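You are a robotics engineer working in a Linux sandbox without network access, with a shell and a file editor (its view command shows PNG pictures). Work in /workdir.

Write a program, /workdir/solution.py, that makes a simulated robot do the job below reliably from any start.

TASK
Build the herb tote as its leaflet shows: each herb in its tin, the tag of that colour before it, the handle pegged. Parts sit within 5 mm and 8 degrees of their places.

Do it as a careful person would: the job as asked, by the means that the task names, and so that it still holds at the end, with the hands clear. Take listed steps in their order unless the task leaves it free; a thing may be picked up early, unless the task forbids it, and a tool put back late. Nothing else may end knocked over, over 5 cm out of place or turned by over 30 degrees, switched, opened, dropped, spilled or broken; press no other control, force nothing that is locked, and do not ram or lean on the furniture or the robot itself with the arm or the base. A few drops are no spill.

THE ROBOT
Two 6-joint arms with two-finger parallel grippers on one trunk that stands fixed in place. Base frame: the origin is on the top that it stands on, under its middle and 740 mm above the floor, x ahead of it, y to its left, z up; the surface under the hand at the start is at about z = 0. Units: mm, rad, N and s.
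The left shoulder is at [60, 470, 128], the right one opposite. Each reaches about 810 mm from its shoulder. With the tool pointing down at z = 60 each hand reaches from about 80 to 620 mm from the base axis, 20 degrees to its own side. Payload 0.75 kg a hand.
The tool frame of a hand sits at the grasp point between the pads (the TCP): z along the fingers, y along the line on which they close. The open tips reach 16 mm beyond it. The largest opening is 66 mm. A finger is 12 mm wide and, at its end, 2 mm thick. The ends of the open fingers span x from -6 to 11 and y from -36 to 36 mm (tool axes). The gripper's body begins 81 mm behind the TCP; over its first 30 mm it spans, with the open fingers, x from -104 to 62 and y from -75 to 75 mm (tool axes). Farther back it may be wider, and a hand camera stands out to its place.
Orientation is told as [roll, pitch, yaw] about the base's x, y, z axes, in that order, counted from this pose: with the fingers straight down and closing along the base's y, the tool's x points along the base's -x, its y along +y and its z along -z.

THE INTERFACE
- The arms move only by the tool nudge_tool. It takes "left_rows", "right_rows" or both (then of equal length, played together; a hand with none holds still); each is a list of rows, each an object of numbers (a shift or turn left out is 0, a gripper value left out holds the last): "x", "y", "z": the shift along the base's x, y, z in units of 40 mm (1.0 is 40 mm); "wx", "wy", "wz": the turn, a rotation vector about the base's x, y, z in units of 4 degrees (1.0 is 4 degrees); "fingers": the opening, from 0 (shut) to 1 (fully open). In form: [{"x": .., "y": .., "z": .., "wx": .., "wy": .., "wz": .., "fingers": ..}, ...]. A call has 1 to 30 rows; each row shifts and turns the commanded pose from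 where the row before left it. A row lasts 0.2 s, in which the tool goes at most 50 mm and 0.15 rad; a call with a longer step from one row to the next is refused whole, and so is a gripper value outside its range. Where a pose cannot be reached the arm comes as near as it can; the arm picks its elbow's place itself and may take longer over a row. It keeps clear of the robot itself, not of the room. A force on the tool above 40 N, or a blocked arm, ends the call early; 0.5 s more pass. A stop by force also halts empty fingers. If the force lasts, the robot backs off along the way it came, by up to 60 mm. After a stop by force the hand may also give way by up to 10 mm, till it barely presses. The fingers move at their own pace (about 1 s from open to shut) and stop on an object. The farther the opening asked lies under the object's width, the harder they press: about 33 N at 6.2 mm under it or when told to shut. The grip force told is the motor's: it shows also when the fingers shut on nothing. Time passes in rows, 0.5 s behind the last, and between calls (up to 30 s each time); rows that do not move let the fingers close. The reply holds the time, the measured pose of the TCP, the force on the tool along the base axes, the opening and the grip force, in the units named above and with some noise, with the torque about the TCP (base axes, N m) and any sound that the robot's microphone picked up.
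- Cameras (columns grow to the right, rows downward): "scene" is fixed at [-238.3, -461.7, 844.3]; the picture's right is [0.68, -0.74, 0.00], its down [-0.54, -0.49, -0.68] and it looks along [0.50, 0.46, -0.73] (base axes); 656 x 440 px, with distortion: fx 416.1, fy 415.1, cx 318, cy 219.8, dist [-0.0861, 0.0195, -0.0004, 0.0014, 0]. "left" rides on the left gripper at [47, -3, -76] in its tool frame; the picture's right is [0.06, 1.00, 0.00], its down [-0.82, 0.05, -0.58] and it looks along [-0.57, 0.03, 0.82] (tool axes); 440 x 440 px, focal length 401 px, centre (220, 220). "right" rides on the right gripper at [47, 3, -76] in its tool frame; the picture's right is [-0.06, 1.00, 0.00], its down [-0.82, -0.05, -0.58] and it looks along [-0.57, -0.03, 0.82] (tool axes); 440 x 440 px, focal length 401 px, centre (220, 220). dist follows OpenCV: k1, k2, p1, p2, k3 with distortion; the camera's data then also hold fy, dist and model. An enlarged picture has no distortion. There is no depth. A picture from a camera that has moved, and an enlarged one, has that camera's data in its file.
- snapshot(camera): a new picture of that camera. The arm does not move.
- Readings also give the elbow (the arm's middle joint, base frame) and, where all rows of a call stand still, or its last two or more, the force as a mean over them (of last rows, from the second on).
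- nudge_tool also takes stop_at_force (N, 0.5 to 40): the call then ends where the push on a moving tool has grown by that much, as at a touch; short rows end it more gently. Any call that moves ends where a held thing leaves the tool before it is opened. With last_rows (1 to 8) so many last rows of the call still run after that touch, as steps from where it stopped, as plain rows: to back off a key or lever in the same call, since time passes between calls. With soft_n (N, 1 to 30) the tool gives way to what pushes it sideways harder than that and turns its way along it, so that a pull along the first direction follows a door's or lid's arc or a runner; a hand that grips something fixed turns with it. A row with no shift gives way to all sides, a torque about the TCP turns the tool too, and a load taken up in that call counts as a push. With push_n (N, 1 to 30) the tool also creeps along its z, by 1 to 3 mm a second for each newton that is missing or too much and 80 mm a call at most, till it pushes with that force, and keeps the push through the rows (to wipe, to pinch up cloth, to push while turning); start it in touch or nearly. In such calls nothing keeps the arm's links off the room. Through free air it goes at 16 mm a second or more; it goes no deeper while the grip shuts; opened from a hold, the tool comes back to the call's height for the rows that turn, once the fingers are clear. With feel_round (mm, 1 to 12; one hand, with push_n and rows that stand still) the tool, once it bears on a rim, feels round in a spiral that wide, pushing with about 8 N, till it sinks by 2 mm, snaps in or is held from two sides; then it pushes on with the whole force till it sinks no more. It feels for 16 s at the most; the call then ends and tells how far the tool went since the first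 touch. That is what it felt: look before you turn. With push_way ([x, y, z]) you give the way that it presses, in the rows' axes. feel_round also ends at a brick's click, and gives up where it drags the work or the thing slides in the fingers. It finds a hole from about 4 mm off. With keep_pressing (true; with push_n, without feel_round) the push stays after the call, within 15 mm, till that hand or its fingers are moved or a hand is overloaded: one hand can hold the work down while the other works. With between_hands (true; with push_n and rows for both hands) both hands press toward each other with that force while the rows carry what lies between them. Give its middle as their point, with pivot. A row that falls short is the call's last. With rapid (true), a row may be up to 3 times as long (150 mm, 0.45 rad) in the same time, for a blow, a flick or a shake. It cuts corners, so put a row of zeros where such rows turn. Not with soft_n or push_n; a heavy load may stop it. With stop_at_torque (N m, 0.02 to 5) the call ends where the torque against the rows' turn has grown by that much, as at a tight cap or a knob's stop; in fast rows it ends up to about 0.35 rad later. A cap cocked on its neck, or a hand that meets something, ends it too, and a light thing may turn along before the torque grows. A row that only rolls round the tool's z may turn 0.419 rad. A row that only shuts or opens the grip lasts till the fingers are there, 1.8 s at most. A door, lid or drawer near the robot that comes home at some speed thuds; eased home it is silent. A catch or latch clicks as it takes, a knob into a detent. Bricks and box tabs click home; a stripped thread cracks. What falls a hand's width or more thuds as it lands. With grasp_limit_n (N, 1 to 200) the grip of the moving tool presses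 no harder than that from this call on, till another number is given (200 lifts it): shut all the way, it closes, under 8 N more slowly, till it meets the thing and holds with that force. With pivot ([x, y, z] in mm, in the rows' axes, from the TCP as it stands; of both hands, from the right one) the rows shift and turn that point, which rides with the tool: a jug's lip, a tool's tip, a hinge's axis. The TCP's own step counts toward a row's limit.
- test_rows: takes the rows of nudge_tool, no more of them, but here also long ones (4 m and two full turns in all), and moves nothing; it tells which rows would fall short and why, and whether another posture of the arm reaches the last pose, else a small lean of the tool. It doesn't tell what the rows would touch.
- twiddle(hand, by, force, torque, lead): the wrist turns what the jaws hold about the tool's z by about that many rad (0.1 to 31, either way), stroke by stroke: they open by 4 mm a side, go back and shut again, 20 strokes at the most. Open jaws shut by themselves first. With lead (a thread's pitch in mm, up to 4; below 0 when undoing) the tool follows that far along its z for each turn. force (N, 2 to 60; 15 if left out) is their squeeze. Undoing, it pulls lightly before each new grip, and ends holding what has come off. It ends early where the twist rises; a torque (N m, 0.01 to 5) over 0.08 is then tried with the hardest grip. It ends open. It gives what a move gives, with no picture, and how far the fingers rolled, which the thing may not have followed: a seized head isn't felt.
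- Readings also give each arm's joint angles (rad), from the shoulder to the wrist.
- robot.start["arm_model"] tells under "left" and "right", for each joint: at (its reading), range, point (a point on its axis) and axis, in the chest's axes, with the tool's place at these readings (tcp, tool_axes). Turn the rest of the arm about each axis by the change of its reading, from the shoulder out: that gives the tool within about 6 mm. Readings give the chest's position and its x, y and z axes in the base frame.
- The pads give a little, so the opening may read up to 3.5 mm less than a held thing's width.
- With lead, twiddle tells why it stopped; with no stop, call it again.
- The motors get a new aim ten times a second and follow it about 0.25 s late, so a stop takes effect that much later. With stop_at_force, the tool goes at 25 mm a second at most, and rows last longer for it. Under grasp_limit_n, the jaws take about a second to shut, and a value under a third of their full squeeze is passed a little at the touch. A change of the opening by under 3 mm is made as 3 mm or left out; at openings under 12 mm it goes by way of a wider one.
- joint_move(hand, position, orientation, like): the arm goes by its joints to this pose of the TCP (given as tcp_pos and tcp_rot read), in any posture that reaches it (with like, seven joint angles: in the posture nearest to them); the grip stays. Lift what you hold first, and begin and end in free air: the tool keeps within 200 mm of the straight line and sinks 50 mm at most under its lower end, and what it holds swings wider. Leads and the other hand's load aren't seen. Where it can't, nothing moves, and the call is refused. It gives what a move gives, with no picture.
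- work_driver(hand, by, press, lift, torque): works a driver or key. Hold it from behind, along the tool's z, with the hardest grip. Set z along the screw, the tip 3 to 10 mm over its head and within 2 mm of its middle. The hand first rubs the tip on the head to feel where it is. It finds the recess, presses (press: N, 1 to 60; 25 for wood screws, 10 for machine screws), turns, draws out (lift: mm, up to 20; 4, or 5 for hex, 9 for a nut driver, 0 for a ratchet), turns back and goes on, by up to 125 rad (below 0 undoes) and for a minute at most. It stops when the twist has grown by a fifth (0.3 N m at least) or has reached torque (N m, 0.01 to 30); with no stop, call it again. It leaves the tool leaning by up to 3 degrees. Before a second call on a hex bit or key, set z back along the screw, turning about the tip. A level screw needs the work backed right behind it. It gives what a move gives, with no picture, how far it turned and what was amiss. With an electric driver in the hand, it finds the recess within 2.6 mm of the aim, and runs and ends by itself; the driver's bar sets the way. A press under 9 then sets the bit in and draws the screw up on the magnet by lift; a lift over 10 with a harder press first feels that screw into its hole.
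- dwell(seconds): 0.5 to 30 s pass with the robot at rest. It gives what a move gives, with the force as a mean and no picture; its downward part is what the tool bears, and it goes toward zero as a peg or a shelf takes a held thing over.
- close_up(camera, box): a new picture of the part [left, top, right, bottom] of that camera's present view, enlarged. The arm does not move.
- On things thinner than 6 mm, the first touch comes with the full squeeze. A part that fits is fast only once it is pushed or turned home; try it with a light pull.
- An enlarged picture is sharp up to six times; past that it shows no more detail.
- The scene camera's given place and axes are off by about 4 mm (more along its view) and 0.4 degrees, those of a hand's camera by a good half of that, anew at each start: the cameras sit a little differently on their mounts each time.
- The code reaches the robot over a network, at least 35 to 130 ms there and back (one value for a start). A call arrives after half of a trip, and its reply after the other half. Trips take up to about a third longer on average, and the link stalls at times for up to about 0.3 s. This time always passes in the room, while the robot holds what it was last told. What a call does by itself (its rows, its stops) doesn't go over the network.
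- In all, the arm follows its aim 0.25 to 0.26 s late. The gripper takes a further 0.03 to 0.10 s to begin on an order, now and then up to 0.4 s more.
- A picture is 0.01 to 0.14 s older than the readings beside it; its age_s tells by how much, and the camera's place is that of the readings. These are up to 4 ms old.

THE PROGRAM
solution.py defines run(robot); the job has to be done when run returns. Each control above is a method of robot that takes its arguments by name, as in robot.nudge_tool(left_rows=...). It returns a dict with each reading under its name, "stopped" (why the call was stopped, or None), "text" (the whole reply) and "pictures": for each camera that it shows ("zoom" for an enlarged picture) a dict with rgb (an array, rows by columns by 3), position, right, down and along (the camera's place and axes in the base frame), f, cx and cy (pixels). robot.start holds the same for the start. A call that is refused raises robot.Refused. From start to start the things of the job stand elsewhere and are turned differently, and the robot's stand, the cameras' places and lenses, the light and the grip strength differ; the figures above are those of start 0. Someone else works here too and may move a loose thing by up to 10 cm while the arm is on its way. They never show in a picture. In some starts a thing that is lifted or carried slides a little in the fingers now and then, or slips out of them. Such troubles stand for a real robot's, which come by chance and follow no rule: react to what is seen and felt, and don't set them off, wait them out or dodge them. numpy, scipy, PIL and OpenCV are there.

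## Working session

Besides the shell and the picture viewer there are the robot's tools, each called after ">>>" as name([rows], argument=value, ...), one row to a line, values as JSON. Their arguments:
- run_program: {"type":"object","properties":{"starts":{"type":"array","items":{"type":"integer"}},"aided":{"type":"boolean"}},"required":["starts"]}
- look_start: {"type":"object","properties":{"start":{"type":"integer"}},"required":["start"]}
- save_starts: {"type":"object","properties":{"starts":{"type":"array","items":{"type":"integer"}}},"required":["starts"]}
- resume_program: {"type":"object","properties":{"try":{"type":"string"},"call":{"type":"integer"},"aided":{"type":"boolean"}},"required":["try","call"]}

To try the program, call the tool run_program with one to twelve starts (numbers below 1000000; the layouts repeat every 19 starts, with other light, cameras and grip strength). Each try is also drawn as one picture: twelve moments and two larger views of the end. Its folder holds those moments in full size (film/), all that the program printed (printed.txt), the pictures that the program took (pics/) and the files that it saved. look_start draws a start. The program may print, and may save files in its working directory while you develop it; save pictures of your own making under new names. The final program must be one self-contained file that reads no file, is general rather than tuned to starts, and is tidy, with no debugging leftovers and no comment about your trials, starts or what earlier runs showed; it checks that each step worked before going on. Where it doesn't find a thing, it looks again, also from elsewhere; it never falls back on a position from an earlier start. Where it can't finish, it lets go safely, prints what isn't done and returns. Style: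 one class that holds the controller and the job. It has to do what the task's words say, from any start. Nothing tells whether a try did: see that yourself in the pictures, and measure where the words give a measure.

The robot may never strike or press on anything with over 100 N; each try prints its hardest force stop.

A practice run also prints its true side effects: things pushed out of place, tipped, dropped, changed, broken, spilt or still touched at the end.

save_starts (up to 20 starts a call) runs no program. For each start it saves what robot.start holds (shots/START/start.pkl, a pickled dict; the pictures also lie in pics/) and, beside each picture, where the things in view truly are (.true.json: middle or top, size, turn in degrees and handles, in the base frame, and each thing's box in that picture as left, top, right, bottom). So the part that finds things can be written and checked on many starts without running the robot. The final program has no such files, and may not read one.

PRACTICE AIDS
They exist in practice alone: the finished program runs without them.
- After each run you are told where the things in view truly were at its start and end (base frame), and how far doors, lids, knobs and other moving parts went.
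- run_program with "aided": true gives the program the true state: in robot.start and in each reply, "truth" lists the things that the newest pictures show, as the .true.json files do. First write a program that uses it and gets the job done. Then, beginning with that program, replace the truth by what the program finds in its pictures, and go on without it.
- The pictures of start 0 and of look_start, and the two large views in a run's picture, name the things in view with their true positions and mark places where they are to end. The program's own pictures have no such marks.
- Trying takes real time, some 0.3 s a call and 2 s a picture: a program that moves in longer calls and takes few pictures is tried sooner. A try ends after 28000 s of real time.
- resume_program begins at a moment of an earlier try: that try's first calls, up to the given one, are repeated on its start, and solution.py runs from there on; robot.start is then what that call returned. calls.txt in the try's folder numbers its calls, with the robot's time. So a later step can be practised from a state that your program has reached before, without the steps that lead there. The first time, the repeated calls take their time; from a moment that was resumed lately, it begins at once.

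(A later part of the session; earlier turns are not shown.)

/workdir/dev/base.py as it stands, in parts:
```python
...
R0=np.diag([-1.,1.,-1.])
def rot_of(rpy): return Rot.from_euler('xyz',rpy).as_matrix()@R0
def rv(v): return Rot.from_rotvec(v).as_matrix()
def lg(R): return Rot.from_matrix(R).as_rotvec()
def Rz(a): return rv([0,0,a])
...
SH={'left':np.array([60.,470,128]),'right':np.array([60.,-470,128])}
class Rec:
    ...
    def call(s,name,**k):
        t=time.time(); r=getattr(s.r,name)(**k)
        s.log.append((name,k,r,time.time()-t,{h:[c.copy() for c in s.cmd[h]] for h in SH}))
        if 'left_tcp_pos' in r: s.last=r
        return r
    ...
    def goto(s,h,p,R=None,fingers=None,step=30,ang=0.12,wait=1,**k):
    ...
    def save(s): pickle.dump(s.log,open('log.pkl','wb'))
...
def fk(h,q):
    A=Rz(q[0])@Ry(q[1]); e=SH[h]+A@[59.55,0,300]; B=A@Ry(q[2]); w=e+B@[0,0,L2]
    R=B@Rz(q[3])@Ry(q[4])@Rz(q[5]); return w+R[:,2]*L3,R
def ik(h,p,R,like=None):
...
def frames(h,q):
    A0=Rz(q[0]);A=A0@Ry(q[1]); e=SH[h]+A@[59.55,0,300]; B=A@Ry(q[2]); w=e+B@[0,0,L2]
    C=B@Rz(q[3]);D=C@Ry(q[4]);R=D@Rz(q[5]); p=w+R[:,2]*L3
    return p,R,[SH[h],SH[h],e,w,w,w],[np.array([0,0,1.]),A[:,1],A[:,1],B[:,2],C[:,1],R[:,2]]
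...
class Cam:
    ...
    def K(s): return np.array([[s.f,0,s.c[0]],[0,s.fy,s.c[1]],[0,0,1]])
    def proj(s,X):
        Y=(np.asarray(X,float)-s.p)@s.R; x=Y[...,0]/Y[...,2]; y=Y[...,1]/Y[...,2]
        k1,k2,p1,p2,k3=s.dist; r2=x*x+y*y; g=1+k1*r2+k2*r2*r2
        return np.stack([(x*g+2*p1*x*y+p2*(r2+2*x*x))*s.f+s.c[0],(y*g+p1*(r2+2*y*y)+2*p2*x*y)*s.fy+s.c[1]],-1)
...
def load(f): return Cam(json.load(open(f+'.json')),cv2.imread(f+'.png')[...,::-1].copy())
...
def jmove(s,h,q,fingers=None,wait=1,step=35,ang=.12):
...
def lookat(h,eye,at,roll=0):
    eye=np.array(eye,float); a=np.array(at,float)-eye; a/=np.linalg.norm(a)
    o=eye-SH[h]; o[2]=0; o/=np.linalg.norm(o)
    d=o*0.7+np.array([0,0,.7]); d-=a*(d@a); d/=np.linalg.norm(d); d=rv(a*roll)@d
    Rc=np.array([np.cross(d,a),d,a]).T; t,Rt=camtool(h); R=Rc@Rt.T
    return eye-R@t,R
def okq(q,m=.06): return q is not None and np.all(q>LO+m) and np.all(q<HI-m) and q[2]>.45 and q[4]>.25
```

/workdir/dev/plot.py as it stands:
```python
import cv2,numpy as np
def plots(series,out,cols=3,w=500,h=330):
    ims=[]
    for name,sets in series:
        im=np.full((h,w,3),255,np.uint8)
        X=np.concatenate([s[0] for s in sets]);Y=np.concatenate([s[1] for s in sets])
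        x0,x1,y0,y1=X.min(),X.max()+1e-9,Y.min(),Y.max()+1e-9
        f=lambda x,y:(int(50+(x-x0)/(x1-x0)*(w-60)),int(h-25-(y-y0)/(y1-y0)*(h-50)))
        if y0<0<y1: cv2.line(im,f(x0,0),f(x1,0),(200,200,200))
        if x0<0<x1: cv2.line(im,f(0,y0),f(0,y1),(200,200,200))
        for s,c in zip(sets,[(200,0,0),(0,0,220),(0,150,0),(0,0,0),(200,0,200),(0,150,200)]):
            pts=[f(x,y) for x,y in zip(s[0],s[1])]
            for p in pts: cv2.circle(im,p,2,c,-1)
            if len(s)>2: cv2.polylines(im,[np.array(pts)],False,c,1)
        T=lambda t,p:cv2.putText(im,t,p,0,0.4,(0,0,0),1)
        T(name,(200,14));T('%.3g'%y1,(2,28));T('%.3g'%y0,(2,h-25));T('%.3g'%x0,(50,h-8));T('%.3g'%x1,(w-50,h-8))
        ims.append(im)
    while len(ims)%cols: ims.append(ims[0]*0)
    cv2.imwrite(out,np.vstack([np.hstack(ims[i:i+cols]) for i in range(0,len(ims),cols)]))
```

```bash
cd /workdir; df -h . | tail -1; cat > dev/an2.py <<'E'
import sys; sys.path.insert(0,'dev')
from base import *
from scipy.optimize import least_squares
np.set_printoptions(suppress=True,linewidth=200,precision=2)
run=sys.argv[1]
L=pickle.load(open(f'runs/{run}/log.pkl','rb'))
Z=[Cam(e[2]['pictures']['zoom']) for e in L if e[0]=='close_up']
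# leaflet plane
o=np.array([539.5,319.2,0]);ex=np.array([563.2,-101.7,0])-o;ex/=np.linalg.norm(ex);hz=np.cross([0,0,1],ex)
def plane(t): 
    ey=hz*np.sin(t)+np.array([0,0,np.cos(t)]); return ey,np.cross(ex,ey)
t=np.radians(20);ey,n=plane(t)
U,V=np.meshgrid(np.arange(0,1260)/3,300-np.arange(0,900)/3)
X=o+U[...,None]*ex+V[...,None]*ey
acc=np.zeros((900,1260,3),np.float32);w=np.zeros((900,1260),np.float32)
for c in Z[1:]:
    uv=c.proj(X).astype(np.float32); m=(uv[...,0]>2)&(uv[...,0]<653)&(uv[...,1]>2)&(uv[...,1]<c.rgb.shape[0]-3)
    acc+=cv2.remap(c.rgb,uv[...,0],uv[...,1],cv2.INTER_CUBIC)*m[...,None];w+=m
T=(acc/np.maximum(w,1)[...,None]).astype(np.uint8); cv2.imwrite('view/leaf.png',T[...,::-1])
sift=cv2.SIFT_create(contrastThreshold=.02)
k0,d0=sift.detectAndCompute(cv2.cvtColor(T,cv2.COLOR_RGB2GRAY),None)
P0=np.array([[k.pt[0]/3,300-k.pt[1]/3,0] for k in k0])
out=[];last=None;bf=cv2.BFMatcher()
for e in L:
    if e[0]=='nudge_tool': last=e
    if e[0]!='snapshot': continue
    h=e[1]['camera'];c=Cam(e[2]['pictures'][h])
    g=cv2.resize(cv2.cvtColor(c.rgb,cv2.COLOR_RGB2GRAY),None,fx=2,fy=2,interpolation=cv2.INTER_CUBIC)
    k,d=sift.detectAndCompute(g,None)
    m=[a for a,b in bf.knnMatch(d,d0,k=2) if a.distance<.75*b.distance]
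    if len(m)<12: out.append(None); continue
    uv=(np.array([k[a.queryIdx].pt for a in m])+.5)/2-.5;P=P0[[a.trainIdx for a in m]]
    H,inl=cv2.findHomography(P[:,:2],uv,cv2.RANSAC,1.2); inl=inl[:,0]>0
    out.append(dict(h=h,uv=uv[inl],P=P[inl],cam={a:b for a,b in e[2]['pictures'][h].items() if a!='rgb'},r={a:b for a,b in last[2].items() if a!='pictures'},cmd=last[4][h]))
print([len(x['uv']) if x else 0 for x in out])
print({k:v for k,v in e[2].items() if k!='pictures'}.keys())
pickle.dump(out,open(f'dev/leaf_{run}.pkl','wb'))
E
python3 dev/an2.py 005_start24; python3 dev/an2.py 005_start5
```

```text
/dev/vda        252G  1.8G   80G   3% /
[135, 52, 98, 85, 34, 36, 62, 40, 126, 45, 139, 119, 47, 111, 98, 136, 86, 99, 29, 128, 44, 110, 83, 130, 109, 98, 108, 60, 121, 109, 71, 97, 135, 110, 138, 51, 145, 120, 101, 127, 120, 122, 122, 136, 83, 85, 91, 105, 112, 114, 90, 96, 100, 106, 96, 101, 113, 107, 106, 112, 124, 107, 98, 97, 93, 100, 93, 96, 99, 115, 103, 107, 102, 106, 106, 96, 108, 111, 124, 119, 110, 119, 108, 90, 91, 109, 107, 98, 99, 111, 111, 111, 102, 114, 39, 338, 160, 47, 26, 27, 50, 15, 57, 126, 41, 35, 123, 97, 275, 60, 182, 344, 148, 259, 230, 139, 24, 7, 408, 168, 5, 92, 58, 187, 151, 20, 177, 40, 207, 245, 7, 5, 24, 311, 228, 24, 5, 28, 238, 217, 237, 241, 230, 219, 247, 253, 250, 246, 245, 249, 225, 225, 218, 212, 232, 214, 229, 233, 228, 228, 234, 240, 237, 230, 220, 244, 237, 250, 236, 248, 232, 221, 228, 254, 243, 232, 225, 224, 205, 207, 221, 225, 229, 214, 234, 248]
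dict_keys(['stopped', 'text', 'time', 'left_tcp_pos', 'left_tcp_rot', 'left_contact_force', 'left_wrist_torque', 'left_gripper_width', 'left_finger_force', 'left_joint angles', 'left_elbow', 'right_tcp_pos', 'right_tcp_rot', 'right_contact_force', 'right_wrist_torque', 'right_gripper_width', 'right_finger_force', 'right_joint angles', 'right_elbow', "right joints allow a turn about the tool's z of", 'chest position', 'chest axes'])
[192, 80, 111, 100, 49, 70, 95, 64, 183, 56, 232, 182, 75, 171, 144, 228, 147, 161, 54, 200, 69, 185, 104, 217, 136, 159, 178, 94, 198, 146, 106, 155, 205, 184, 187, 97, 202, 212, 146, 204, 205, 205, 178, 197, 146, 170, 166, 161, 166, 166, 163, 167, 158, 162, 162, 148, 175, 173, 178, 167, 164, 160, 165, 150, 149, 163, 168, 161, 170, 169, 177, 160, 163, 183, 161, 176, 165, 158, 159, 173, 174, 178, 174, 165, 163, 156, 152, 165, 161, 167, 189, 180, 165, 81, 22, 136, 108, 24, 10, 18, 37, 14, 24, 80, 23, 18, 38, 70, 180, 25, 102, 178, 107, 185, 122, 87, 8, 0, 206, 103, 5, 36, 42, 104, 92, 7, 115, 34, 135, 170, 5, 4, 12, 162, 120, 14, 5, 16, 110, 110, 107, 113, 115, 115, 128, 122, 130, 108, 133, 124, 123, 117, 113, 115, 112, 104, 96, 114, 112, 100, 119, 119, 107, 124, 127, 119, 119, 117, 106, 109, 103, 105, 99, 119, 125, 108, 94, 100, 115, 110, 92, 122, 107, 126, 125, 135]
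dict_keys(['stopped', 'text', 'time', 'left_tcp_pos', 'left_tcp_rot', 'left_contact_force', 'left_wrist_torque', 'left_gripper_width', 'left_finger_force', 'left_joint angles', 'left_elbow', 'right_tcp_pos', 'right_tcp_rot', 'right_contact_force', 'right_wrist_torque', 'right_gripper_width', 'right_finger_force', 'right_joint angles', 'right_elbow', "right joints allow a turn about the tool's z of", 'chest position', 'chest axes'])
```

View /workdir/view/leaf.png

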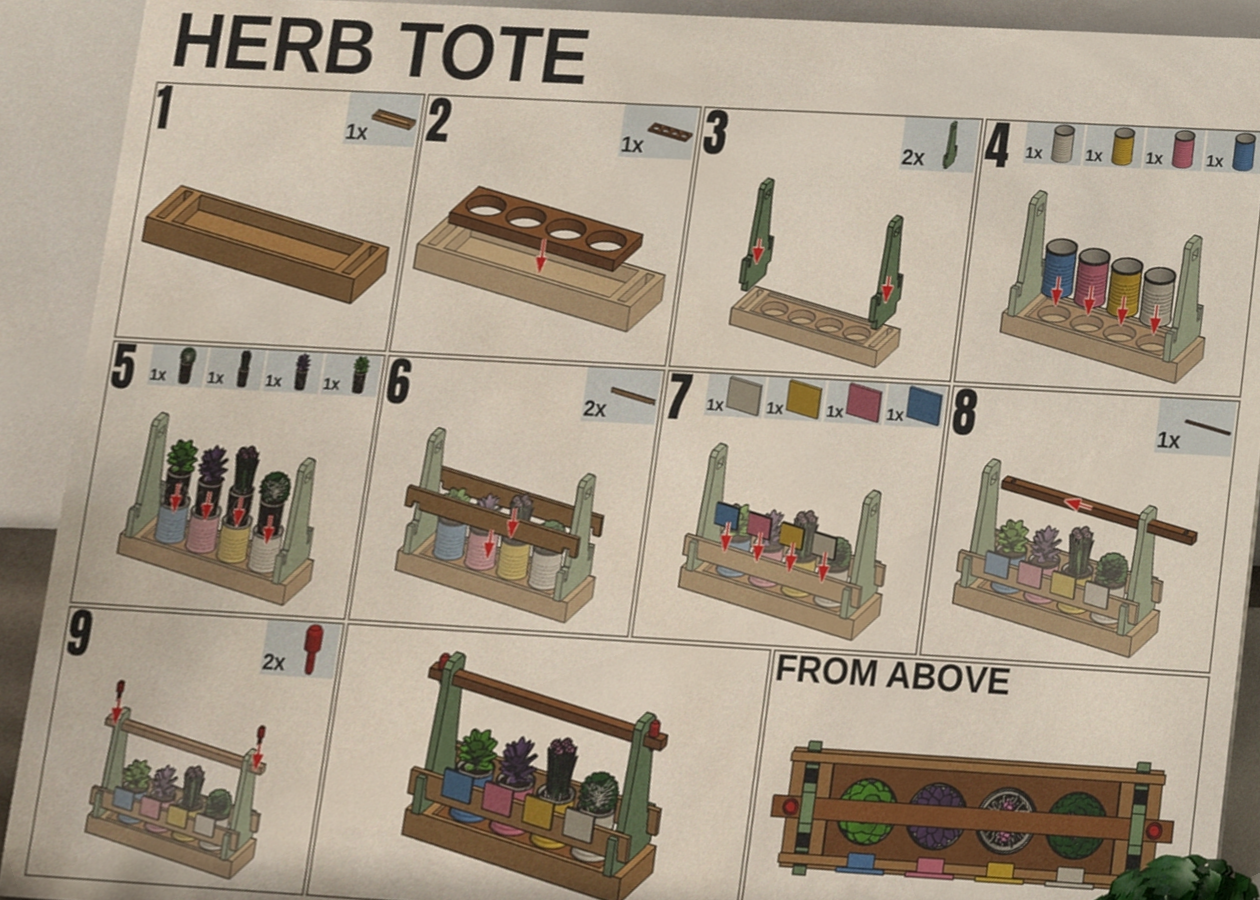

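```bash
cd /workdir; cat > dev/an3.py <<'E'
import sys; sys.path.insert(0,'dev')
from base import *
from plot import plots
from scipy.optimize import least_squares
np.set_printoptions(suppress=True,linewidth=200,precision=1)
run=sys.argv[1]
D=[d for d in pickle.load(open(f'dev/leaf_{run}.pkl','rb'))]
for i,d in enumerate(D):
    if d: d['i']=i%93
D=[d for d in D if d and len(d['uv'])>45]
sc=np.array(json.load(open(f'runs/{run}/pics/000_scene.json'))['position'])
o=np.array([539.5,319.2,0]);ex=np.array([563.2,-101.7,0])-o;ex/=np.linalg.norm(ex);hz=np.cross([0,0,1],ex)
t=np.radians(20);ey=hz*np.sin(t)+np.array([0,0,np.cos(t)])
for d in D: d['X0']=o+d['P'][:,:1]*ex+d['P'][:,1:2]*ey; d['c']=Cam(d['cam'])
def pts(d,x):
    n=Rz(x[1])@(hz*np.cos(x[0])-np.array([0,0,np.sin(x[0])])); r=d['X0']-sc
    return sc+r*(((o+ex*210-sc)@n)/(r@n))[:,None]
def pnp(d,x):
    c=d['c'];X=pts(d,x);K=c.K.copy();K[:2,2]+=x[3:5];K[0,0]*=1+x[2];K[1,1]*=1+x[2]
    r0=lg(c.R.T).copy();t0=-c.R.T@c.p
    _,r,tt=cv2.solvePnP(X,d['uv'],K,None,r0.reshape(3,1),t0.reshape(3,1).copy(),True)
    e=cv2.projectPoints(X,r,tt,K,None)[0][:,0]-d['uv']; R=rv(r[:,0]).T
    return e.ravel(),-R@tt[:,0],R
S=[d for d in D if d['i']<45]
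s=least_squares(lambda x:np.concatenate([pnp(d,x)[0] for d in S]),[.5,0,0,0,0],diff_step=None,x_scale=[.01,.01,.01,1,1],loss='soft_l1',f_scale=.4,jac='3-point')
print(np.degrees(s.x[:2]),s.x[2]*100,s.x[3:],np.std(s.fun)*10)
for d in D:
    e,p,R=pnp(d,s.x);c=d['c'];h=d['h'];r=d['r']
    pm=np.array(r[h+'_tcp_pos']);Rm=rot_of(r[h+'_tcp_rot'])
    dR=R@c.R.T; d['Rt']=dR@Rm; d['pt']=p+dR@(pm-c.p); d['pm']=pm;d['Rm']=Rm;d['q']=ik(h,pm,Rm);d['X']=pts(d,s.x)
    if d['i']<14: print(h,len(e)//2,'dp',d['pt']-pm,'dR',np.degrees(lg(dR)),'tool',np.degrees(lg(Rm.T@d['Rt'])),'dq',np.degrees(ik(h,d['pt'],d['Rt'])-d['q']),'q',np.degrees(d['q']).round())
pickle.dump((D,s.x),open(f'dev/leaf2_{run}.pkl','wb'))
E
python3 dev/an3.py 005_start24;python3 dev/an3.py 005_start5
```

```text
[30.4 -6. ] -0.08872367357667267 [-0.3 -0.2] 3.3162322239897346
left 135 dp [12.   4.7 -6.2] dR [ 0.4 -2.8 -2.9] tool [-0.9 -3.4  1.9] dq [ 1.  -1.3  4.   3.2 -4.6  0.5] q [-75.  -3. 100.  41.  86. -42.]
left 52 dp [ 11.6   9.3 -27.5] dR [ 2.9 -1.  -0.5] tool [-3.  -0.9  0.2] dq [ 0.4  2.5 -0.6  4.  -0.6  3.3] q [  2.  26.  57. -61. 111. -20.]
left 98 dp [ 13.6  10.1 -23.5] dR [ 2.6 -1.5  0.2] tool [-2.  -2.1  0.6] dq [ 0.7  0.6  2.4  3.7 -1.8  4.3] q [ -8.  16.  51. -49. 108. -46.]
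left 85 dp [ 12.2  10.8 -25.5] dR [ 2.8 -1.4 -0. ] tool [-2.4 -1.9  0.5] dq [ 0.6  1.1  1.9  4.  -1.6  4.4] q [ -1.  16.  57. -54. 110. -36.]
left 62 dp [ 6.4 -1.5 -8.9] dR [ 2.2 -2.9 -1.8] tool [0.2 2.4 3.2] dq [ 0.4  0.3  2.8  4.6 -3.6 -1.4] q [-54.   6.  83.  51.  50. 131.]
left 126 dp [ 12.7  18.  -21.2] dR [ 3.2 -0.6 -0.7] tool [-3.   0.2  1.4] dq [ 1.7  2.1  1.   2.9 -1.6  4.8] q [  8. -19. 100. -40.  94.   6.]
left 139 dp [ 8.9  7.1 -9.5] dR [ 0.3 -3.5 -2. ] tool [ 2.  -2.4  2.5] dq [ 0.5 -2.   5.4  3.2 -4.9  0.4] q [-76.  -0.  86.  29.  75. -97.]
left 119 dp [12.   4.6 -1.2] dR [ 0.3 -2.6 -2.2] tool [-3.  -1.5  0.7] dq [ 2.  -2.   3.1  2.5 -4.4  0.9] q [-83. -26. 113.  60.  99.  12.]
left 47 dp [ 13.5  17.6 -22.5] dR [ 3.1  0.1 -1.2] tool [-1.7  2.7  0.8] dq [ 0.4  3.4 -1.   3.9 -1.6  3.7] q [ 21.  -4.  89. -40. 108.  54.]
left 111 dp [ 11.9  19.2 -22.2] dR [ 2.8 -0.3  0. ] tool [-2.7  0.1  0.6] dq [ 2.4  1.6  2.2  3.6 -1.   6.1] q [ 20. -31.  98. -50. 111.   2.]
right 114 dp [ 4.1 13.6 -8.9] dR [ 3.8  0.4 -2.5] tool [-0.7 -2.3  3.9] dq [ 1.4  0.8  2.3 -0.5 -5.2  5.5] q [ 47. -41. 119.  -5.  64.  -1.]
right 338 dp [  3.   17.3 -12.6] dR [ 4.2  1.3 -1.4] tool [-1.3 -2.   4. ] dq [ 0.1  2.5 -0.4 -0.1 -4.   4.9] q [ 61.   3.  98. -34.  47.  12.]
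right 160 dp [ -0.2  15.7 -14.6] dR [3.5 1.8 1.5] tool [ 0.8 -2.2  3.5] dq [-0.4  1.7  1.4 -0.7 -3.4  6.4] q [ 80. -34. 121. -75.  63. -44.]
right 47 dp [ 7.2  9.8 -9.8] dR [ 3.7 -0.2 -3.1] tool [ 2.1 -1.1  4.2] dq [ 1.2  1.6  1.7 -1.1 -5.8  5.7] q [ 32. -20. 118.   6.  37. -65.]
right 50 dp [ 7.2 10.  -7.9] dR [ 3.8 -0.5 -2.3] tool [ 1.6 -1.5  3.9] dq [ 1.8  0.3  2.5 -1.1 -4.9  5.8] q [ 28. -44. 113.  -3.  65. -60.]
right 57 dp [12.6 10.6 -8.9] dR [ 1.3  2.  -4.1] tool [-2.2 -1.9  3.8] dq [ 0.7  0.3  2.4  0.3 -4.9  2. ] q [13.  4. 66. 56. 99. 31.]
right 126 dp [10.8 11.9 -9.1] dR [ 1.8  1.4 -4.1] tool [-1.5 -2.2  3.8] dq [ 0.9  0.5  2.2  0.5 -5.2  2.7] q [24. -6. 77. 41. 90. 18.]
right 123 dp [13.3 10.3 -9.3] dR [ 2.9  1.9 -3.8] tool [-2.7  1.2  4.2] dq [ 0.4  2.5 -1.   1.  -4.4  2.9] q [ 44.  26.  62.  41.  40. 111.]
[29.6 -6. ] 0.16142811560541961 [-0.4 -0.1] 3.565164333889629
left 192 dp [ 8.4  5.3 -7.2] dR [ 0.3 -3.7 -2.6] tool [-1.6 -4.   1.5] dq [ 0.  -1.6  4.8  4.2 -4.2 -1.2] q [-75.  -4. 100.  41.  85. -42.]
left 80 dp [ 10.1  10.3 -21.7] dR [ 2.9 -1.7 -0.5] tool [-3.  -1.3  0.8] dq [ 0.5  1.9 -0.8  3.9 -0.4  3.3] q [  2.  26.  58. -61. 110. -20.]
left 111 dp [ 11.1  11.7 -18.2] dR [ 2.5 -2.2  0.1] tool [-1.8 -2.5  1.2] dq [ 0.9  0.   2.3  3.6 -1.6  4.5] q [ -8.  16.  51. -49. 108. -46.]
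left 100 dp [ 10.3  12.7 -20.3] dR [ 2.6 -2.  -0.2] tool [-2.2 -2.1  1.1] dq [ 0.9  0.7  1.3  3.7 -1.1  4.4] q [ -1.  16.  58. -54. 110. -36.]
left 49 dp [ 10.8  17.5 -17.6] dR [ 3.1 -1.5 -0.8] tool [-2.1  2.3  1.6] dq [ 1.1  1.2  0.9  3.  -2.4  3.8] q [  4.   8.  72. -28.  97.  64.]
left 70 dp [  8.5   9.  -22.2] dR [ 2.9 -1.9 -0.6] tool [-3.3 -0.8  1. ] dq [ 0.5  1.6 -0.4  3.9 -0.4  3.4] q [ -1.  23.  65. -64. 107. -11.]
left 95 dp [ 7.1  5.3 -2. ] dR [ 1.7 -3.5 -2.1] tool [0.  3.2 3. ] dq [ 1.2 -1.1  3.6  4.4 -4.5 -0.9] q [-54.   6.  82.  51.  50. 132.]
left 64 dp [  9.    8.1 -21.8] dR [ 3.3 -1.8 -0.8] tool [-1.6 -2.7  2.2] dq [ 0.7  2.  -0.7  3.   0.3  3.3] q [ -2.  12.  81. -74.  82. -62.]
left 183 dp [  8.5  19.5 -18.3] dR [ 3.2 -1.3 -0.6] tool [-3.  -0.3  1.8] dq [ 2.3  1.2  1.4  2.8 -1.3  5.3] q [  8. -19.  99. -40.  94.   6.]
left 56 dp [  9.6  20.2 -16.3] dR [ 3.2 -1.1 -0.3] tool [1.  2.  2.6] dq [ 2.   1.3  1.2  0.6 -1.8  5.2] q [ 13.  -6.  81. -37.  73. 138.]
left 232 dp [ 6.9  5.3 -5.6] dR [ 0.2 -4.  -1.8] tool [ 2.1 -3.   2.4] dq [-0.2 -1.8  4.6  3.9 -4.  -0.2] q [-76.  -0.  85.  29.  75. -97.]
left 182 dp [ 5.5  9.  -4.4] dR [ 0.2 -3.8 -1.9] tool [-4.2 -1.1  0.2] dq [-0.2 -2.9  5.1  3.6 -2.8 -1.3] q [-83. -26. 113.  60. 100.  13.]
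left 75 dp [  6.7  19.1 -19.8] dR [ 3.1 -0.6 -0.7] tool [-2.3  2.1  0.9] dq [ 1.3  1.8  0.4  3.8 -1.7  4.3] q [ 21.  -4.  89. -40. 108.  54.]
left 171 dp [  7.2  20.5 -16.8] dR [ 2.9 -0.7  0.2] tool [-2.8 -0.3  0.8] dq [3.4 1.  1.5 3.2 0.2 6.1] q [ 20. -32.  99. -50. 110.   2.]
right 81 dp [-5.   5.8 -0. ] dR [ 3.6 -0.4 -2.6] tool [ 0.  -2.6  3.6] dq [ 3.1 -1.4  1.8 -2.4 -2.7  7.1] q [ 48. -40. 119.  -5.  64.  -1.]
right 136 dp [-3.6 10.2 -4. ] dR [ 4.1  0.4 -1.3] tool [-0.6 -2.3  3.6] dq [ 0.7  0.4  1.  -1.2 -3.1  5.5] q [ 61.   3.  98. -34.  47.  12.]
right 108 dp [-9.   8.6 -3.8] dR [3.5 1.1 1.8] tool [ 1.5 -2.   3.2] dq [ 1.9 -0.2  0.9 -0.5 -0.8  4.5] q [ 80. -33. 121. -75.  63. -44.]
right 80 dp [3.6 5.5 3.6] dR [ 1.4  0.7 -4.1] tool [-1.  -2.7  3.4] dq [ 0.7 -0.7  0.7 -0.2 -3.3  3.8] q [24. -6. 77. 41. 90. 18.]
```

```bash
cd /workdir; cat > dev/an4.py <<'E'
import sys; sys.path.insert(0,'dev')
from base import *
from plot import plots
from scipy.optimize import least_squares
np.set_printoptions(suppress=True,linewidth=200,precision=2)
run=sys.argv[1]
D,x0=pickle.load(open(f'dev/leaf2_{run}.pkl','rb'))
c0=np.array([590,110,130.])
def grav(h,q):
    p,R,P,A=frames(h,q); e=P[2];w=P[3]
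    ms=[(0.8,P[1]+(e-P[1])*.7,1),(.32,e+(w-e)*.33,2),(.41,e+(w-e)*.8,3),(.9,w+R[:,2]*85-R[:,0]*12,5)]
    return np.array([sum(m*9.81*np.cross(c-P[j],[0,0,-1])@A[j]/1000 for m,c,k in ms if k>=j) for j in range(6)])
prev={}
for d in D:
    h=d['h'];d['g']=grav(h,d['q']); d['e']=ik(h,*d['cmd'])-d['q']
def model(d,x,mode):
    h=d['h'];y=x[7:].reshape(2,-1)[int(h=='right')]
    dq=y[:6].copy()
    if 'g' in mode: dq+=y[12:18]*d['g']
    if 'b' in mode: dq+=y[18:24]*np.tanh(d['g']/[1,.3,.3,.05,.05,.02])
    p,R=fk(h,d['q']+dq*np.pi/180)
    if 't' in mode: p=p+R@y[6:9];R=R@rv(y[9:12]*np.pi/180)
    G=rv(x[:3]*np.pi/180)
    cam=d['pt']+d['Rt']@[47,0,-76]; cam=G@(cam-c0)*(1+x[6]/100)+c0+x[3:6]; Rt=G@d['Rt']; pt=cam-Rt@[47,0,-76]
    return np.r_[pt-p,np.degrees(lg(Rt@R.T))],pt,Rt
S=[d for d in D if d['i']<45]
for mode in ['','t','g','tg','tgb']:
    f=lambda x:np.concatenate([model(d,x,mode)[0]*[1,1,1,4,4,4] for d in S]+[x[7:]*.05])
    s=least_squares(f,np.zeros(7+48),loss='soft_l1')
    E=np.array([model(d,s.x,mode)[0] for d in S])
    print(mode,'rms',E.std(0),'glob',s.x[:7]); print(s.x[7:].reshape(2,-1))
for d in S[::3]:
    e,pt,Rt=model(d,s.x,mode); print(d['h'],pt-d['pm'],np.degrees(lg(d['Rm'].T@Rt)),np.degrees(ik(d['h'],pt,Rt)-d['q']),d['g'])
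out=[]
for h in SH:
    T=[d for d in D if d['i']>=45 and d['h']==h]; n=np.arange(len(T))
    Qt=np.array([ik(h,*model(d,s.x,mode)[1:]) for d in T]);Q=np.array([d['q'] for d in T]);C=Q+[d['e'] for d in T]
    out+=[(f'{h} j{j}',[(n,(A[:,j]-A[:,j].mean()*(A is Qt)-Q[:,j].mean()*(A is not Qt))*1e3,1) for A in (Q,C,Qt)]) for j in range(6)]
plots(out,f'view/a{run}.png',w=600,h=280)
E
python3 dev/an4.py 005_start24;python3 dev/an4.py 005_start5
```

```text
 rms [0.94 1.02 1.28 0.1  0.17 0.11] glob [ 0.13 -0.38  0.45 -7.   -7.04 18.5  -0.7 ]
[[-0.8   0.34 -0.54  3.36 -0.87  0.81  0.   -0.    0.    0.    0.    0.    0.    0.    0.    0.   -0.    0.   -0.   -0.    0.    0.   -0.   -0.  ]
 [ 0.02 -0.03  0.    0.73 -2.74  3.14  0.    0.    0.    0.    0.    0.    0.    0.    0.    0.    0.    0.    0.    0.    0.    0.    0.    0.  ]]
t rms [0.49 0.6  0.75 0.08 0.13 0.08] glob [ 0.04 -0.25  0.31 -6.98 -8.73 16.78 -1.02]
[[-0.96  0.39 -0.51  3.21 -0.83  0.36 -2.01  1.97  2.42  0.1  -0.13  0.36  0.    0.   -0.    0.   -0.   -0.   -0.    0.   -0.   -0.    0.    0.  ]
 [-0.01 -0.01  0.16  0.58 -2.77  1.65 -0.37  0.43  0.74 -0.2   0.13  1.65  0.    0.    0.    0.    0.    0.    0.    0.    0.    0.    0.    0.  ]]
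g rms [0.91 1.   1.28 0.1  0.16 0.11] glob [ 0.13 -0.38  0.48 -7.16 -6.71 18.48 -0.71]
[[-0.8   0.19 -1.3   3.38 -0.85  0.79  0.    0.   -0.   -0.    0.   -0.    0.    0.02  0.2   0.06 -0.08  0.1  -0.    0.   -0.    0.    0.   -0.  ]
 [ 0.04  0.05 -0.19  0.74 -2.71  3.16 -0.    0.    0.    0.    0.   -0.    0.   -0.01  0.04 -0.08 -0.12  0.47  0.    0.    0.    0.    0.    0.  ]]
tg rms [0.48 0.55 0.77 0.07 0.11 0.08] glob [ 0.03 -0.14  0.32 -7.58 -8.71 15.64 -0.93]
[[-0.99  0.29 -0.66  3.22 -0.85  0.34 -1.74  1.97  2.21  0.15 -0.1   0.33 -0.    0.02  0.06  0.22  0.1  -0.46  0.    0.    0.    0.   -0.    0.  ]
 [ 0.01 -0.11 -0.42  0.58 -2.8   1.68 -0.11  0.44  0.51 -0.23  0.18  1.68  0.    0.01  0.15  0.23  0.1   0.89  0.    0.    0.    0.    0.    0.  ]]
tgb rms [0.48 0.56 0.76 0.07 0.11 0.08] glob [ 0.03 -0.14  0.32 -7.59 -8.7  15.62 -0.93]
[[-0.99  0.26 -0.32  3.22 -0.85  0.34 -1.76  1.96  2.23  0.15 -0.1   0.33 -0.    0.02  0.05  0.2   0.11 -0.55 -0.    0.04 -0.32  0.01 -0.01  0.  ]
 [ 0.01  3.75 -0.23  0.59 -2.8   1.68 -0.13  0.43  0.55 -0.23  0.18  1.68 -0.    0.02  0.16  0.23  0.06  1.69  0.   -3.87 -0.23 -0.    0.01 -0.06]]
left [ 7.36 -6.57  7.35] [-1.12 -3.34  1.65] [-0.35  0.24 -0.36  3.05 -1.43  1.21] [ 0.    4.87  3.97 -0.54  0.01  0.06]
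left [  4.43  -1.09 -12.59] [-2.26 -2.24  0.44] [-0.96 -0.22  1.2   3.66 -1.84  1.74] [ 0.    6.76  3.73  0.53  0.11 -0.07]
left [ 4.91 -3.34  3.58] [ 1.85 -2.7   2.29] [-0.66 -0.07  0.68  3.31 -1.71  0.56] [ 0.    5.39  4.14 -0.44  0.22 -0.04]
left [ 5.63  5.32 -9.86] [-2.82 -0.26  0.48] [-0.97  0.28  0.51  3.34 -1.61  1.48] [ 0.    1.43  3.65  0.53  0.19 -0.07]
left [ 5.96  5.97 -5.27] [-2.81  0.45  0.43] [-1.43  0.3   0.08  3.38 -1.61  0.52] [ 0.    0.7   3.54  0.4   0.27 -0.04]
left [ 6.77 -2.32  3.04] [-1.76 -2.68  0.53] [-0.58  0.53 -0.55  3.04 -1.14  0.97] [ 0.    8.13  3.79 -0.38  0.09  0.04]
left [  3.43  -3.19 -12.75] [-1.59 -3.07  0.65] [-2.27  0.44  0.01  3.36 -2.13  1.17] [ 0.   -0.44  3.97  0.76 -0.03 -0.04]
left [  1.42 -11.35   7.18] [-2.17  2.19  2.01] [-0.85  1.14 -1.4   2.81 -0.75  0.99] [ 0.    7.67  4.19 -0.58  0.12  0.04]
left [ 0.41 -4.03 -0.  ] [ 0.64 -1.17  3.77] [-6.64  0.31 -0.91  3.54 -6.62  0.61] [ 0.   -1.25  4.58  0.38 -0.08  0.06]
left [ 4.09 -2.63  3.24] [ 0.01 -3.02  0.02] [-0.62  0.13  0.23  2.98 -1.32  0.56] [ 0.    8.11  3.44 -0.41  0.13  0.01]
left [ 4.07 -9.74  8.58] [-3.36 -0.68  0.65] [-0.67  1.04 -1.45  3.01 -0.94  1.1 ] [ 0.    7.07  3.93 -0.66  0.01  0.09]
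left [ 4.29 -0.36 -5.14] [ 0.68 -1.97  3.35] [-1.13  0.08  0.77  3.26 -1.95  1.  ] [ 0.    3.27  4.39  0.16  0.54 -0.08]
left [ 6.6  -3.55  4.16] [-0.85 -3.28  1.35] [-0.54  0.14  0.09  3.04 -1.51  0.88] [ 0.    7.11  4.   -0.42  0.13  0.03]
right [1.93 7.08 3.94] [-0.79 -2.42  3.65] [ 0.16 -0.07  0.25  0.75 -2.59  3.45] [ 0.    1.16  4.38  0.05  0.54 -0.01]
right [3.54 3.97 3.84] [ 2.1  -1.33  3.93] [ 0.35 -0.09  0.55 -0.   -2.97  4.15] [ 0.    3.41  4.46 -0.14  0.56 -0.06]
right [7.   5.15 3.04] [-1.57 -2.12  3.49] [ 0.    0.04  0.27  0.77 -2.76  3.27] [ 0.    4.64  4.01 -0.44  0.31  0.07]
right [2.73 7.85 5.13] [-2.74 -0.56  3.57] [-0.24  0.13 -0.04  1.14 -2.68  3.12] [ 0.    5.61  4.08 -0.02  0.46  0.06]
right [-2.06  8.97 -5.83] [-1.75 -2.1   3.37] [ 0.03  0.26 -0.23  1.06 -2.53  2.99] [ 0.    6.87  3.96  0.6  -0.14 -0.1 ]
right [-1.83  8.11  2.62] [1.7  2.03 3.65] [-0.05  0.05  0.31  0.39 -2.9   3.57] [0.   7.35 4.33 0.41 0.42 0.03]
right [1.82 8.3  2.82] [-0.8  -2.46  3.63] [-0.24  0.12  0.03  1.22 -2.62  2.91] [ 0.    3.16  4.39  0.19  0.48 -0.04]
right [5.26 4.31 5.99] [-2.7   1.25  3.66] [-0.11 -0.13  0.7   0.96 -3.38  2.93] [ 0.    8.12  4.18 -0.17  0.53  0.07]
right [-0.88  8.66 -4.58] [ 1.88 -1.99  3.27] [-0.13  0.14 -0.33  0.91 -2.75  2.89] [ 0.    6.06  4.02  0.71 -0.21 -0.02]
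right [0.35 4.93 6.32] [-0.4   2.72  3.85] [-0.06  0.01  0.37  0.57 -3.11  3.4 ] [0.   6.65 4.48 0.14 0.63 0.05]
 rms [1.12 1.42 1.62 0.2  0.22 0.11] glob [ 0.56  0.44  0.64 -8.73 -2.2  12.9  -1.89]
[[-0.43  0.18 -0.17  3.36 -0.76  0.91  0.    0.   -0.   -0.    0.   -0.   -0.    0.   -0.   -0.   -0.    0.   -0.    0.    0.    0.    0.   -0.  ]
 [ 0.41 -0.39 -0.06  0.7  -2.65  3.28  0.    0.    0.    0.    0.    0.    0.    0.    0.    0.    0.    0.    0.    0.    0.    0.    0.    0.  ]]
t rms [0.61 0.47 0.55 0.07 0.1  0.07] glob [  0.31   0.48   0.14  -8.81 -10.95  11.51  -1.98]
[[-1.01  0.38 -0.53  3.24 -0.79  0.39 -2.36 -1.24  4.76 -0.15 -0.04  0.38 -0.    0.    0.    0.    0.   -0.    0.   -0.    0.    0.   -0.   -0.  ]
 [-0.05  0.01  0.05  0.64 -2.73  1.68  3.9  -0.08 -7.05  0.    0.05  1.68  0.    0.    0.    0.    0.    0.    0.    0.    0.    0.    0.    0.  ]]
g rms [1.28 1.46 1.28 0.14 0.21 0.12] glob [ 0.54  0.62  0.66 -9.74 -2.12 11.24 -1.85]
[[-0.45 -0.15  0.55  3.31 -0.8   0.81  0.   -0.    0.    0.   -0.   -0.    0.    0.05 -0.12  0.33  0.08 -1.28 -0.    0.   -0.    0.   -0.   -0.  ]
 [ 0.43 -0.43 -1.26  0.77 -2.67  3.32 -0.    0.   -0.    0.    0.    0.    0.    0.    0.28  0.25  0.45  3.89  0.    0.    0.    0.    0.    0.  ]]
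tg rms [0.58 0.44 0.49 0.05 0.09 0.06] glob [  0.35   0.61   0.14  -9.42 -10.74  10.    -1.92]
[[-1.01  0.3  -0.33  3.23 -0.81  0.37 -2.24 -1.24  4.76 -0.13 -0.02  0.37  0.    0.01 -0.03  0.27  0.17 -0.25 -0.    0.    0.    0.    0.   -0.  ]
 [-0.03 -0.11 -0.85  0.66 -2.81  1.73  4.01  0.02 -6.95 -0.04  0.1   1.73  0.    0.01  0.24  0.1   0.1   0.35  0.    0.    0.    0.    0.    0.  ]]
tgb rms [0.58 0.44 0.46 0.05 0.09 0.06] glob [  0.34   0.62   0.14  -9.45 -10.75   9.96  -1.94]
[[-1.01  0.24 -0.17  3.23 -0.81  0.37 -2.26 -1.26  4.79 -0.12 -0.02  0.36  0.    0.01 -0.02  0.32  0.14 -1.06  0.    0.07 -0.17 -0.02  0.01  0.05]
 [-0.03 -0.08 -0.43  0.66 -2.81  1.72  3.99  0.   -6.9  -0.04  0.11  1.72 -0.    0.02  0.24 -0.01  0.05  1.2  -0.   -0.03 -0.43  0.06  0.02 -0.06]]
left [ 7.41 -8.63  3.65] [-1.45 -3.3   1.72] [-0.53  0.85 -0.24  3.31 -1.58  0.61] [ 0.    4.83  3.98 -0.54  0.02  0.06]
left [  5.65  -4.63 -13.08] [-2.57 -1.94  0.48] [-1.51  0.46  0.22  3.68 -1.64  1.2 ] [ 0.    6.73  3.74  0.54  0.1  -0.07]
left [ 3.12 -7.17  3.92] [0.05 2.45 3.16] [-0.39  0.69 -0.23  2.95 -1.57  0.8 ] [ 0.    6.29  4.36 -0.44  0.28 -0.02]
left [ 3.87 -0.44 -8.83] [1.71 2.   2.44] [-1.61  0.01  0.87  3.39 -2.    0.79] [0.   4.64 4.07 0.48 0.31 0.08]
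left [ 2.71 -1.6  -9.3 ] [-2.32  2.59  0.39] [-1.97  0.01  0.31  3.36 -1.83  0.04] [ 0.    4.66  3.78  0.53 -0.07 -0.05]
left [ 7.28 -5.98  1.69] [ 0.65 -2.8   2.31] [-0.61  1.16 -1.01  3.06 -0.95  0.96] [ 0.    6.54  4.17 -0.33  0.32 -0.04]
left [  6.53  -9.11 -14.96] [-1.88 -3.03  0.55] [-1.67  1.52 -1.65  3.61 -1.03  0.36] [ 0.    6.81  3.89  0.71  0.04 -0.04]
left [ 6.87 -4.03 -0.14] [-2.02 -2.59  0.63] [-0.72  0.96 -0.58  3.17 -1.19  0.79] [ 0.    8.08  3.79 -0.38  0.09  0.04]
left [  7.09  -4.24 -11.05] [-1.87 -3.19  0.75] [-4.02  1.23 -0.72  3.53 -3.64  1.37] [ 0.   -0.46  3.97  0.76 -0.02 -0.04]
left [ 2.99 -8.43  4.55] [-2.32  2.28  2.13] [-0.51  0.66 -0.07  3.15 -1.55  0.41] [ 0.    7.67  4.18 -0.58  0.12  0.04]
left [ 4.35 -2.6  -2.33] [ 0.18 -0.87  3.89] [-1.8   1.9  -0.29 -2.36 -1.32  6.77] [ 0.   -1.24  4.6   0.34 -0.07  0.06]
left [ 4.28 -4.68  0.86] [-0.13 -3.05  0.23] [-0.66  0.81 -0.44  3.08 -1.14  0.72] [ 0.    8.04  3.48 -0.42  0.13  0.01]
left [ 4.45 -7.77  4.9 ] [-3.61 -0.65  0.74] [-0.57  0.61  0.03  3.15 -1.52  0.29] [ 0.    7.07  3.93 -0.66  0.01  0.09]
left [ 8.1  -1.71 -3.64] [ 0.33 -1.81  3.34] [-0.69  1.04 -0.46  2.74 -1.17  1.48] [ 0.    3.26  4.39  0.16  0.54 -0.08]
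left [ 7.   -5.96  1.23] [-1.18 -3.18  1.43] [-0.66  0.85 -0.39  3.21 -1.35  0.75] [ 0.    7.11  4.01 -0.42  0.13  0.03]
right [-3.92  1.83  7.49] [-0.58 -2.47  3.88] [ 0.78 -1.45  0.26  0.11 -1.22  4.35] [ 0.    1.2   4.39  0.05  0.54 -0.01]
right [ 3.38 -0.29  8.37] [-1.43 -2.19  3.7 ] [-0.56 -0.69 -0.07  0.77 -1.62  3.79] [ 0.    4.62  4.01 -0.44  0.31  0.07]
right [-9.03  2.56 -1.53] [ 0.32 -2.73  3.74] [ 1.26 -1.55  0.47  1.92 -1.4   1.96] [ 0.    2.28  4.26  0.56 -0.15 -0.08]
right [-7.35  5.87  1.2 ] [-1.82 -2.1   3.35] [ 0.81 -0.69  0.05  0.99 -1.59  3.36] [ 0.    6.01  3.96  0.61 -0.01 -0.08]
right [-9.2   3.45  9.04] [-2.05  1.79  4.02] [ 0.77 -1.    0.71 -0.04 -2.09  4.41] [0.   6.07 4.49 0.26 0.52 0.09]
right [-8.8   3.55  4.15] [ 2.58 -0.94  3.92] [ 0.18 -1.25  0.77  1.59 -2.39  2.36] [ 0.    5.65  4.54  0.33  0.16 -0.04]
right [-4.99  4.15  4.87] [-1.21 -2.45  3.45] [ 0.58 -1.09  0.63  0.56 -1.96  3.67] [ 0.    5.12  4.1   0.37  0.31 -0.04]
```

View /workdir/view/a005_start24.png

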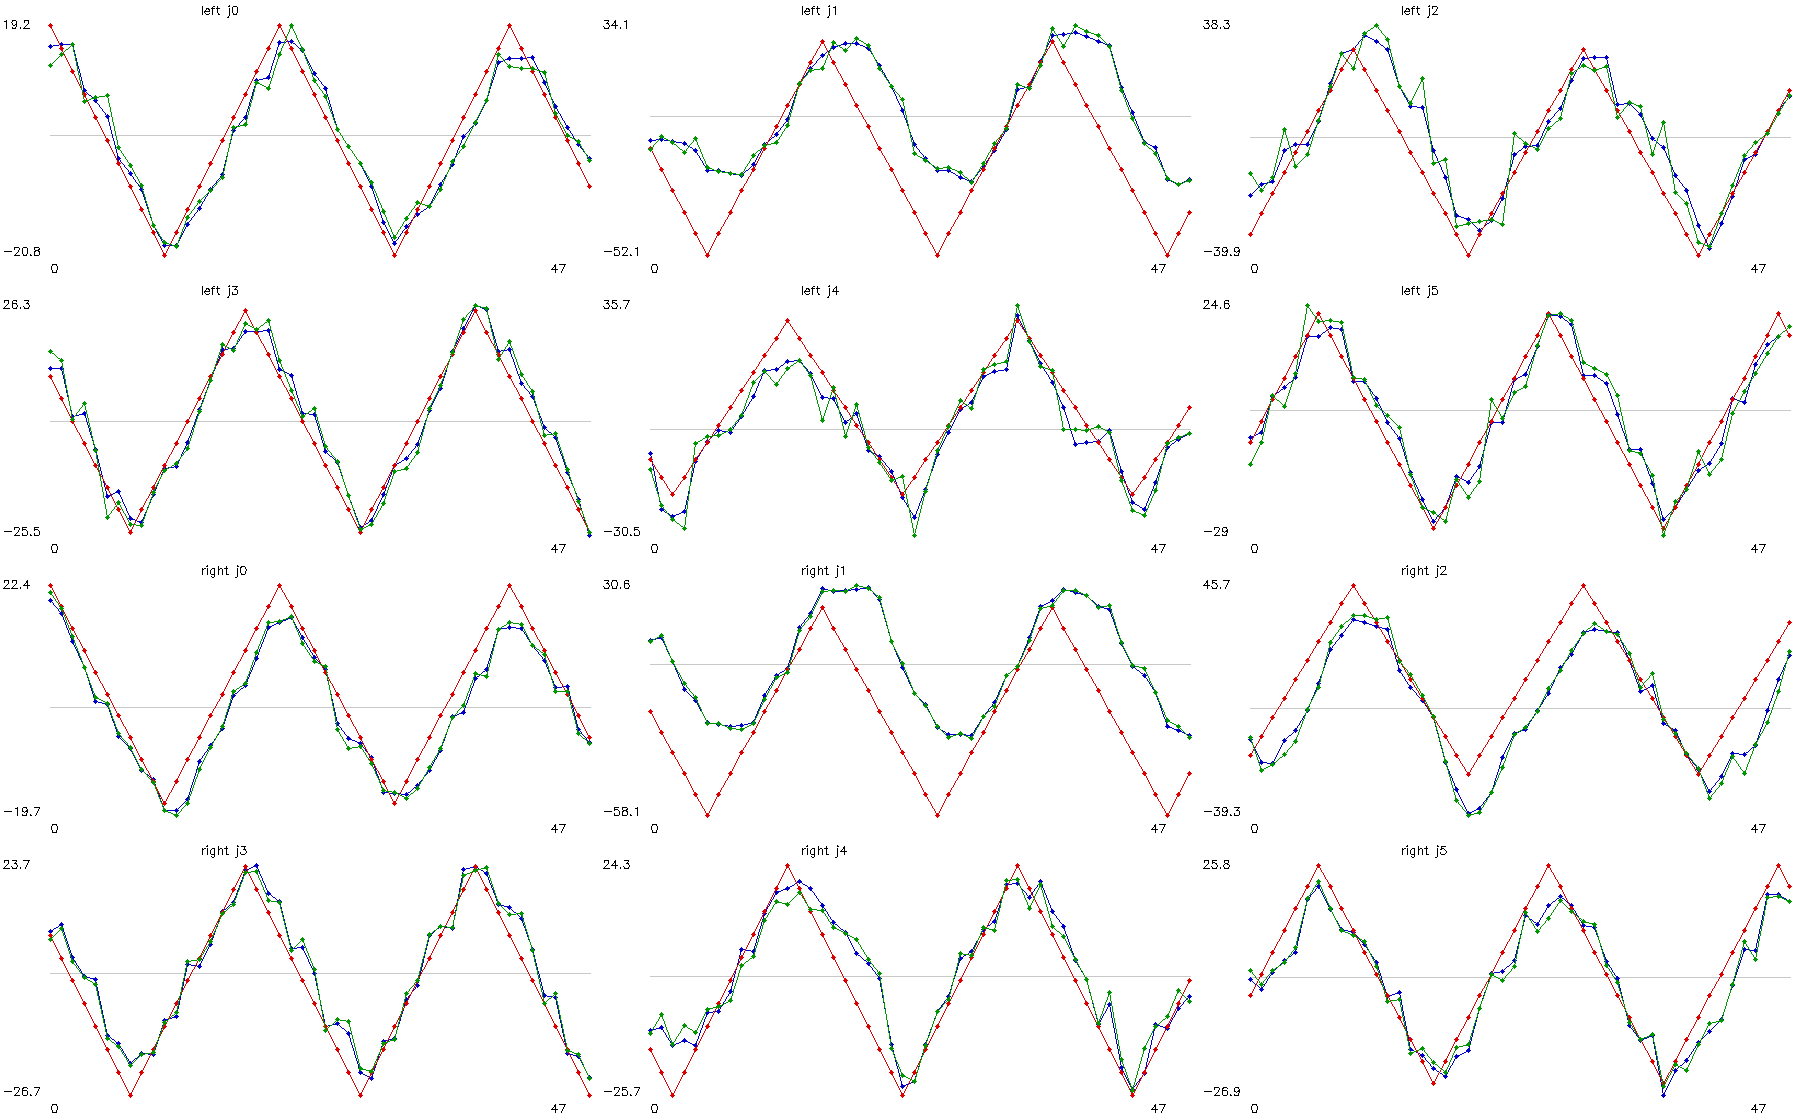

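```bash
cd /workdir
cat > solution.py <<'E'
import sys; sys.path.insert(0,'/workdir/dev')
from base import *
OFF={'left':np.radians([-.97,.38,-.52,3.22,-.82,.72]),'right':np.radians([0,0,.1,.6,-2.75,3.3])}
def run(robot):
    s=Rec(robot)
    park={'left':np.array([.5,-.5,1.6,0,1.7,0]),'right':np.array([-.3,-.5,1.6,0,1.7,0])}
    for h in SH: s.goto(h,s.cmd[h][0]+[0,0,60]); jmove(s,h,park[h])
    def pics(h,tag,zs=(3,)):
        s.call('snapshot',camera=h); print(tag,sum(len(e[2].get('pictures',[]))>0 for e in s.log)-1)
        for z in zs:
            w=int(220/z); s.call('close_up',camera=h,box=[220-w,220-w,220+w,220+w])
    def view(h,eye,at,tag,zs=(3,),roll=0):
        q=ik(h,*lookat(h,eye,at,roll))
        if not okq(q): print('no',tag,q); return
        p,R=fk(h,q); up=ik(h,p+[0,0,max(0,300-p[2])],R)
        if okq(up): jmove(s,h,up-OFF[h])
        jmove(s,h,q-OFF[h]); pics(h,tag,zs)
        if okq(up): jmove(s,h,up-OFF[h])
    h='left'
    view(h,[270,435,280],[269,435,16],'holder',(2,))
    view(h,[290,255,260],[307,258,36],'slot',(2,4))
    view(h,[280,150,330],[299,104,20],'floor',())
    view(h,[200,327,220],[200,327,10],'blue tag top',(3,))
    view(h,[400,255,240],[415,260,22],'slat end',(3,))
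    view(h,[450,265,260],[495,265,33],'handle end',(4,))
    view(h,[430,440,420],[469,470,100],'stand',(2,))
    view(h,[400,200,330],[469,445,130],'board',(2,),roll=0)
    view(h,[270,580,220],[319,579,10],'pink',(3,))
    jmove(s,h,park[h])
    h='right'
    view(h,[380,-70,290],[469,445,130],'board far',(2,4))
    view(h,[244,-135,290],[244,-135,80],'tin',(3,))
    view(h,[330,-320,330],[366,-320,100],'chive',(2,))
    view(h,[250,-100,230],[415,260,22],'slat side',(2,4))
    jmove(s,h,park[h])
    for tag,R in (('yz',Rz(0)),('xz',Rz(np.pi/2)),('xz2',Rz(-np.pi/2))):
        pass
    q=ik('right',*lookat('right',[330,-200,400],[330,250,400])); print(q); jmove(s,'right',q-OFF['right'])
    for tag,a,f in (('g0',0,1),('g90',-np.pi/2,1),('g90c',-np.pi/2,0),('g90h',-np.pi/2,.3),('g-90',np.pi/2,1)):
        ql=ik('left',np.array([330,230,320.]),Rz(a)@R0); jmove(s,'left',ql-OFF['left'],fingers=f,wait=6)
        pics('right',tag,(2,)); s.call('close_up',camera='right',box=[170,220,270,320]); s.call('snapshot',camera='left')
    s.save()
E
```

```text
(no output)
```

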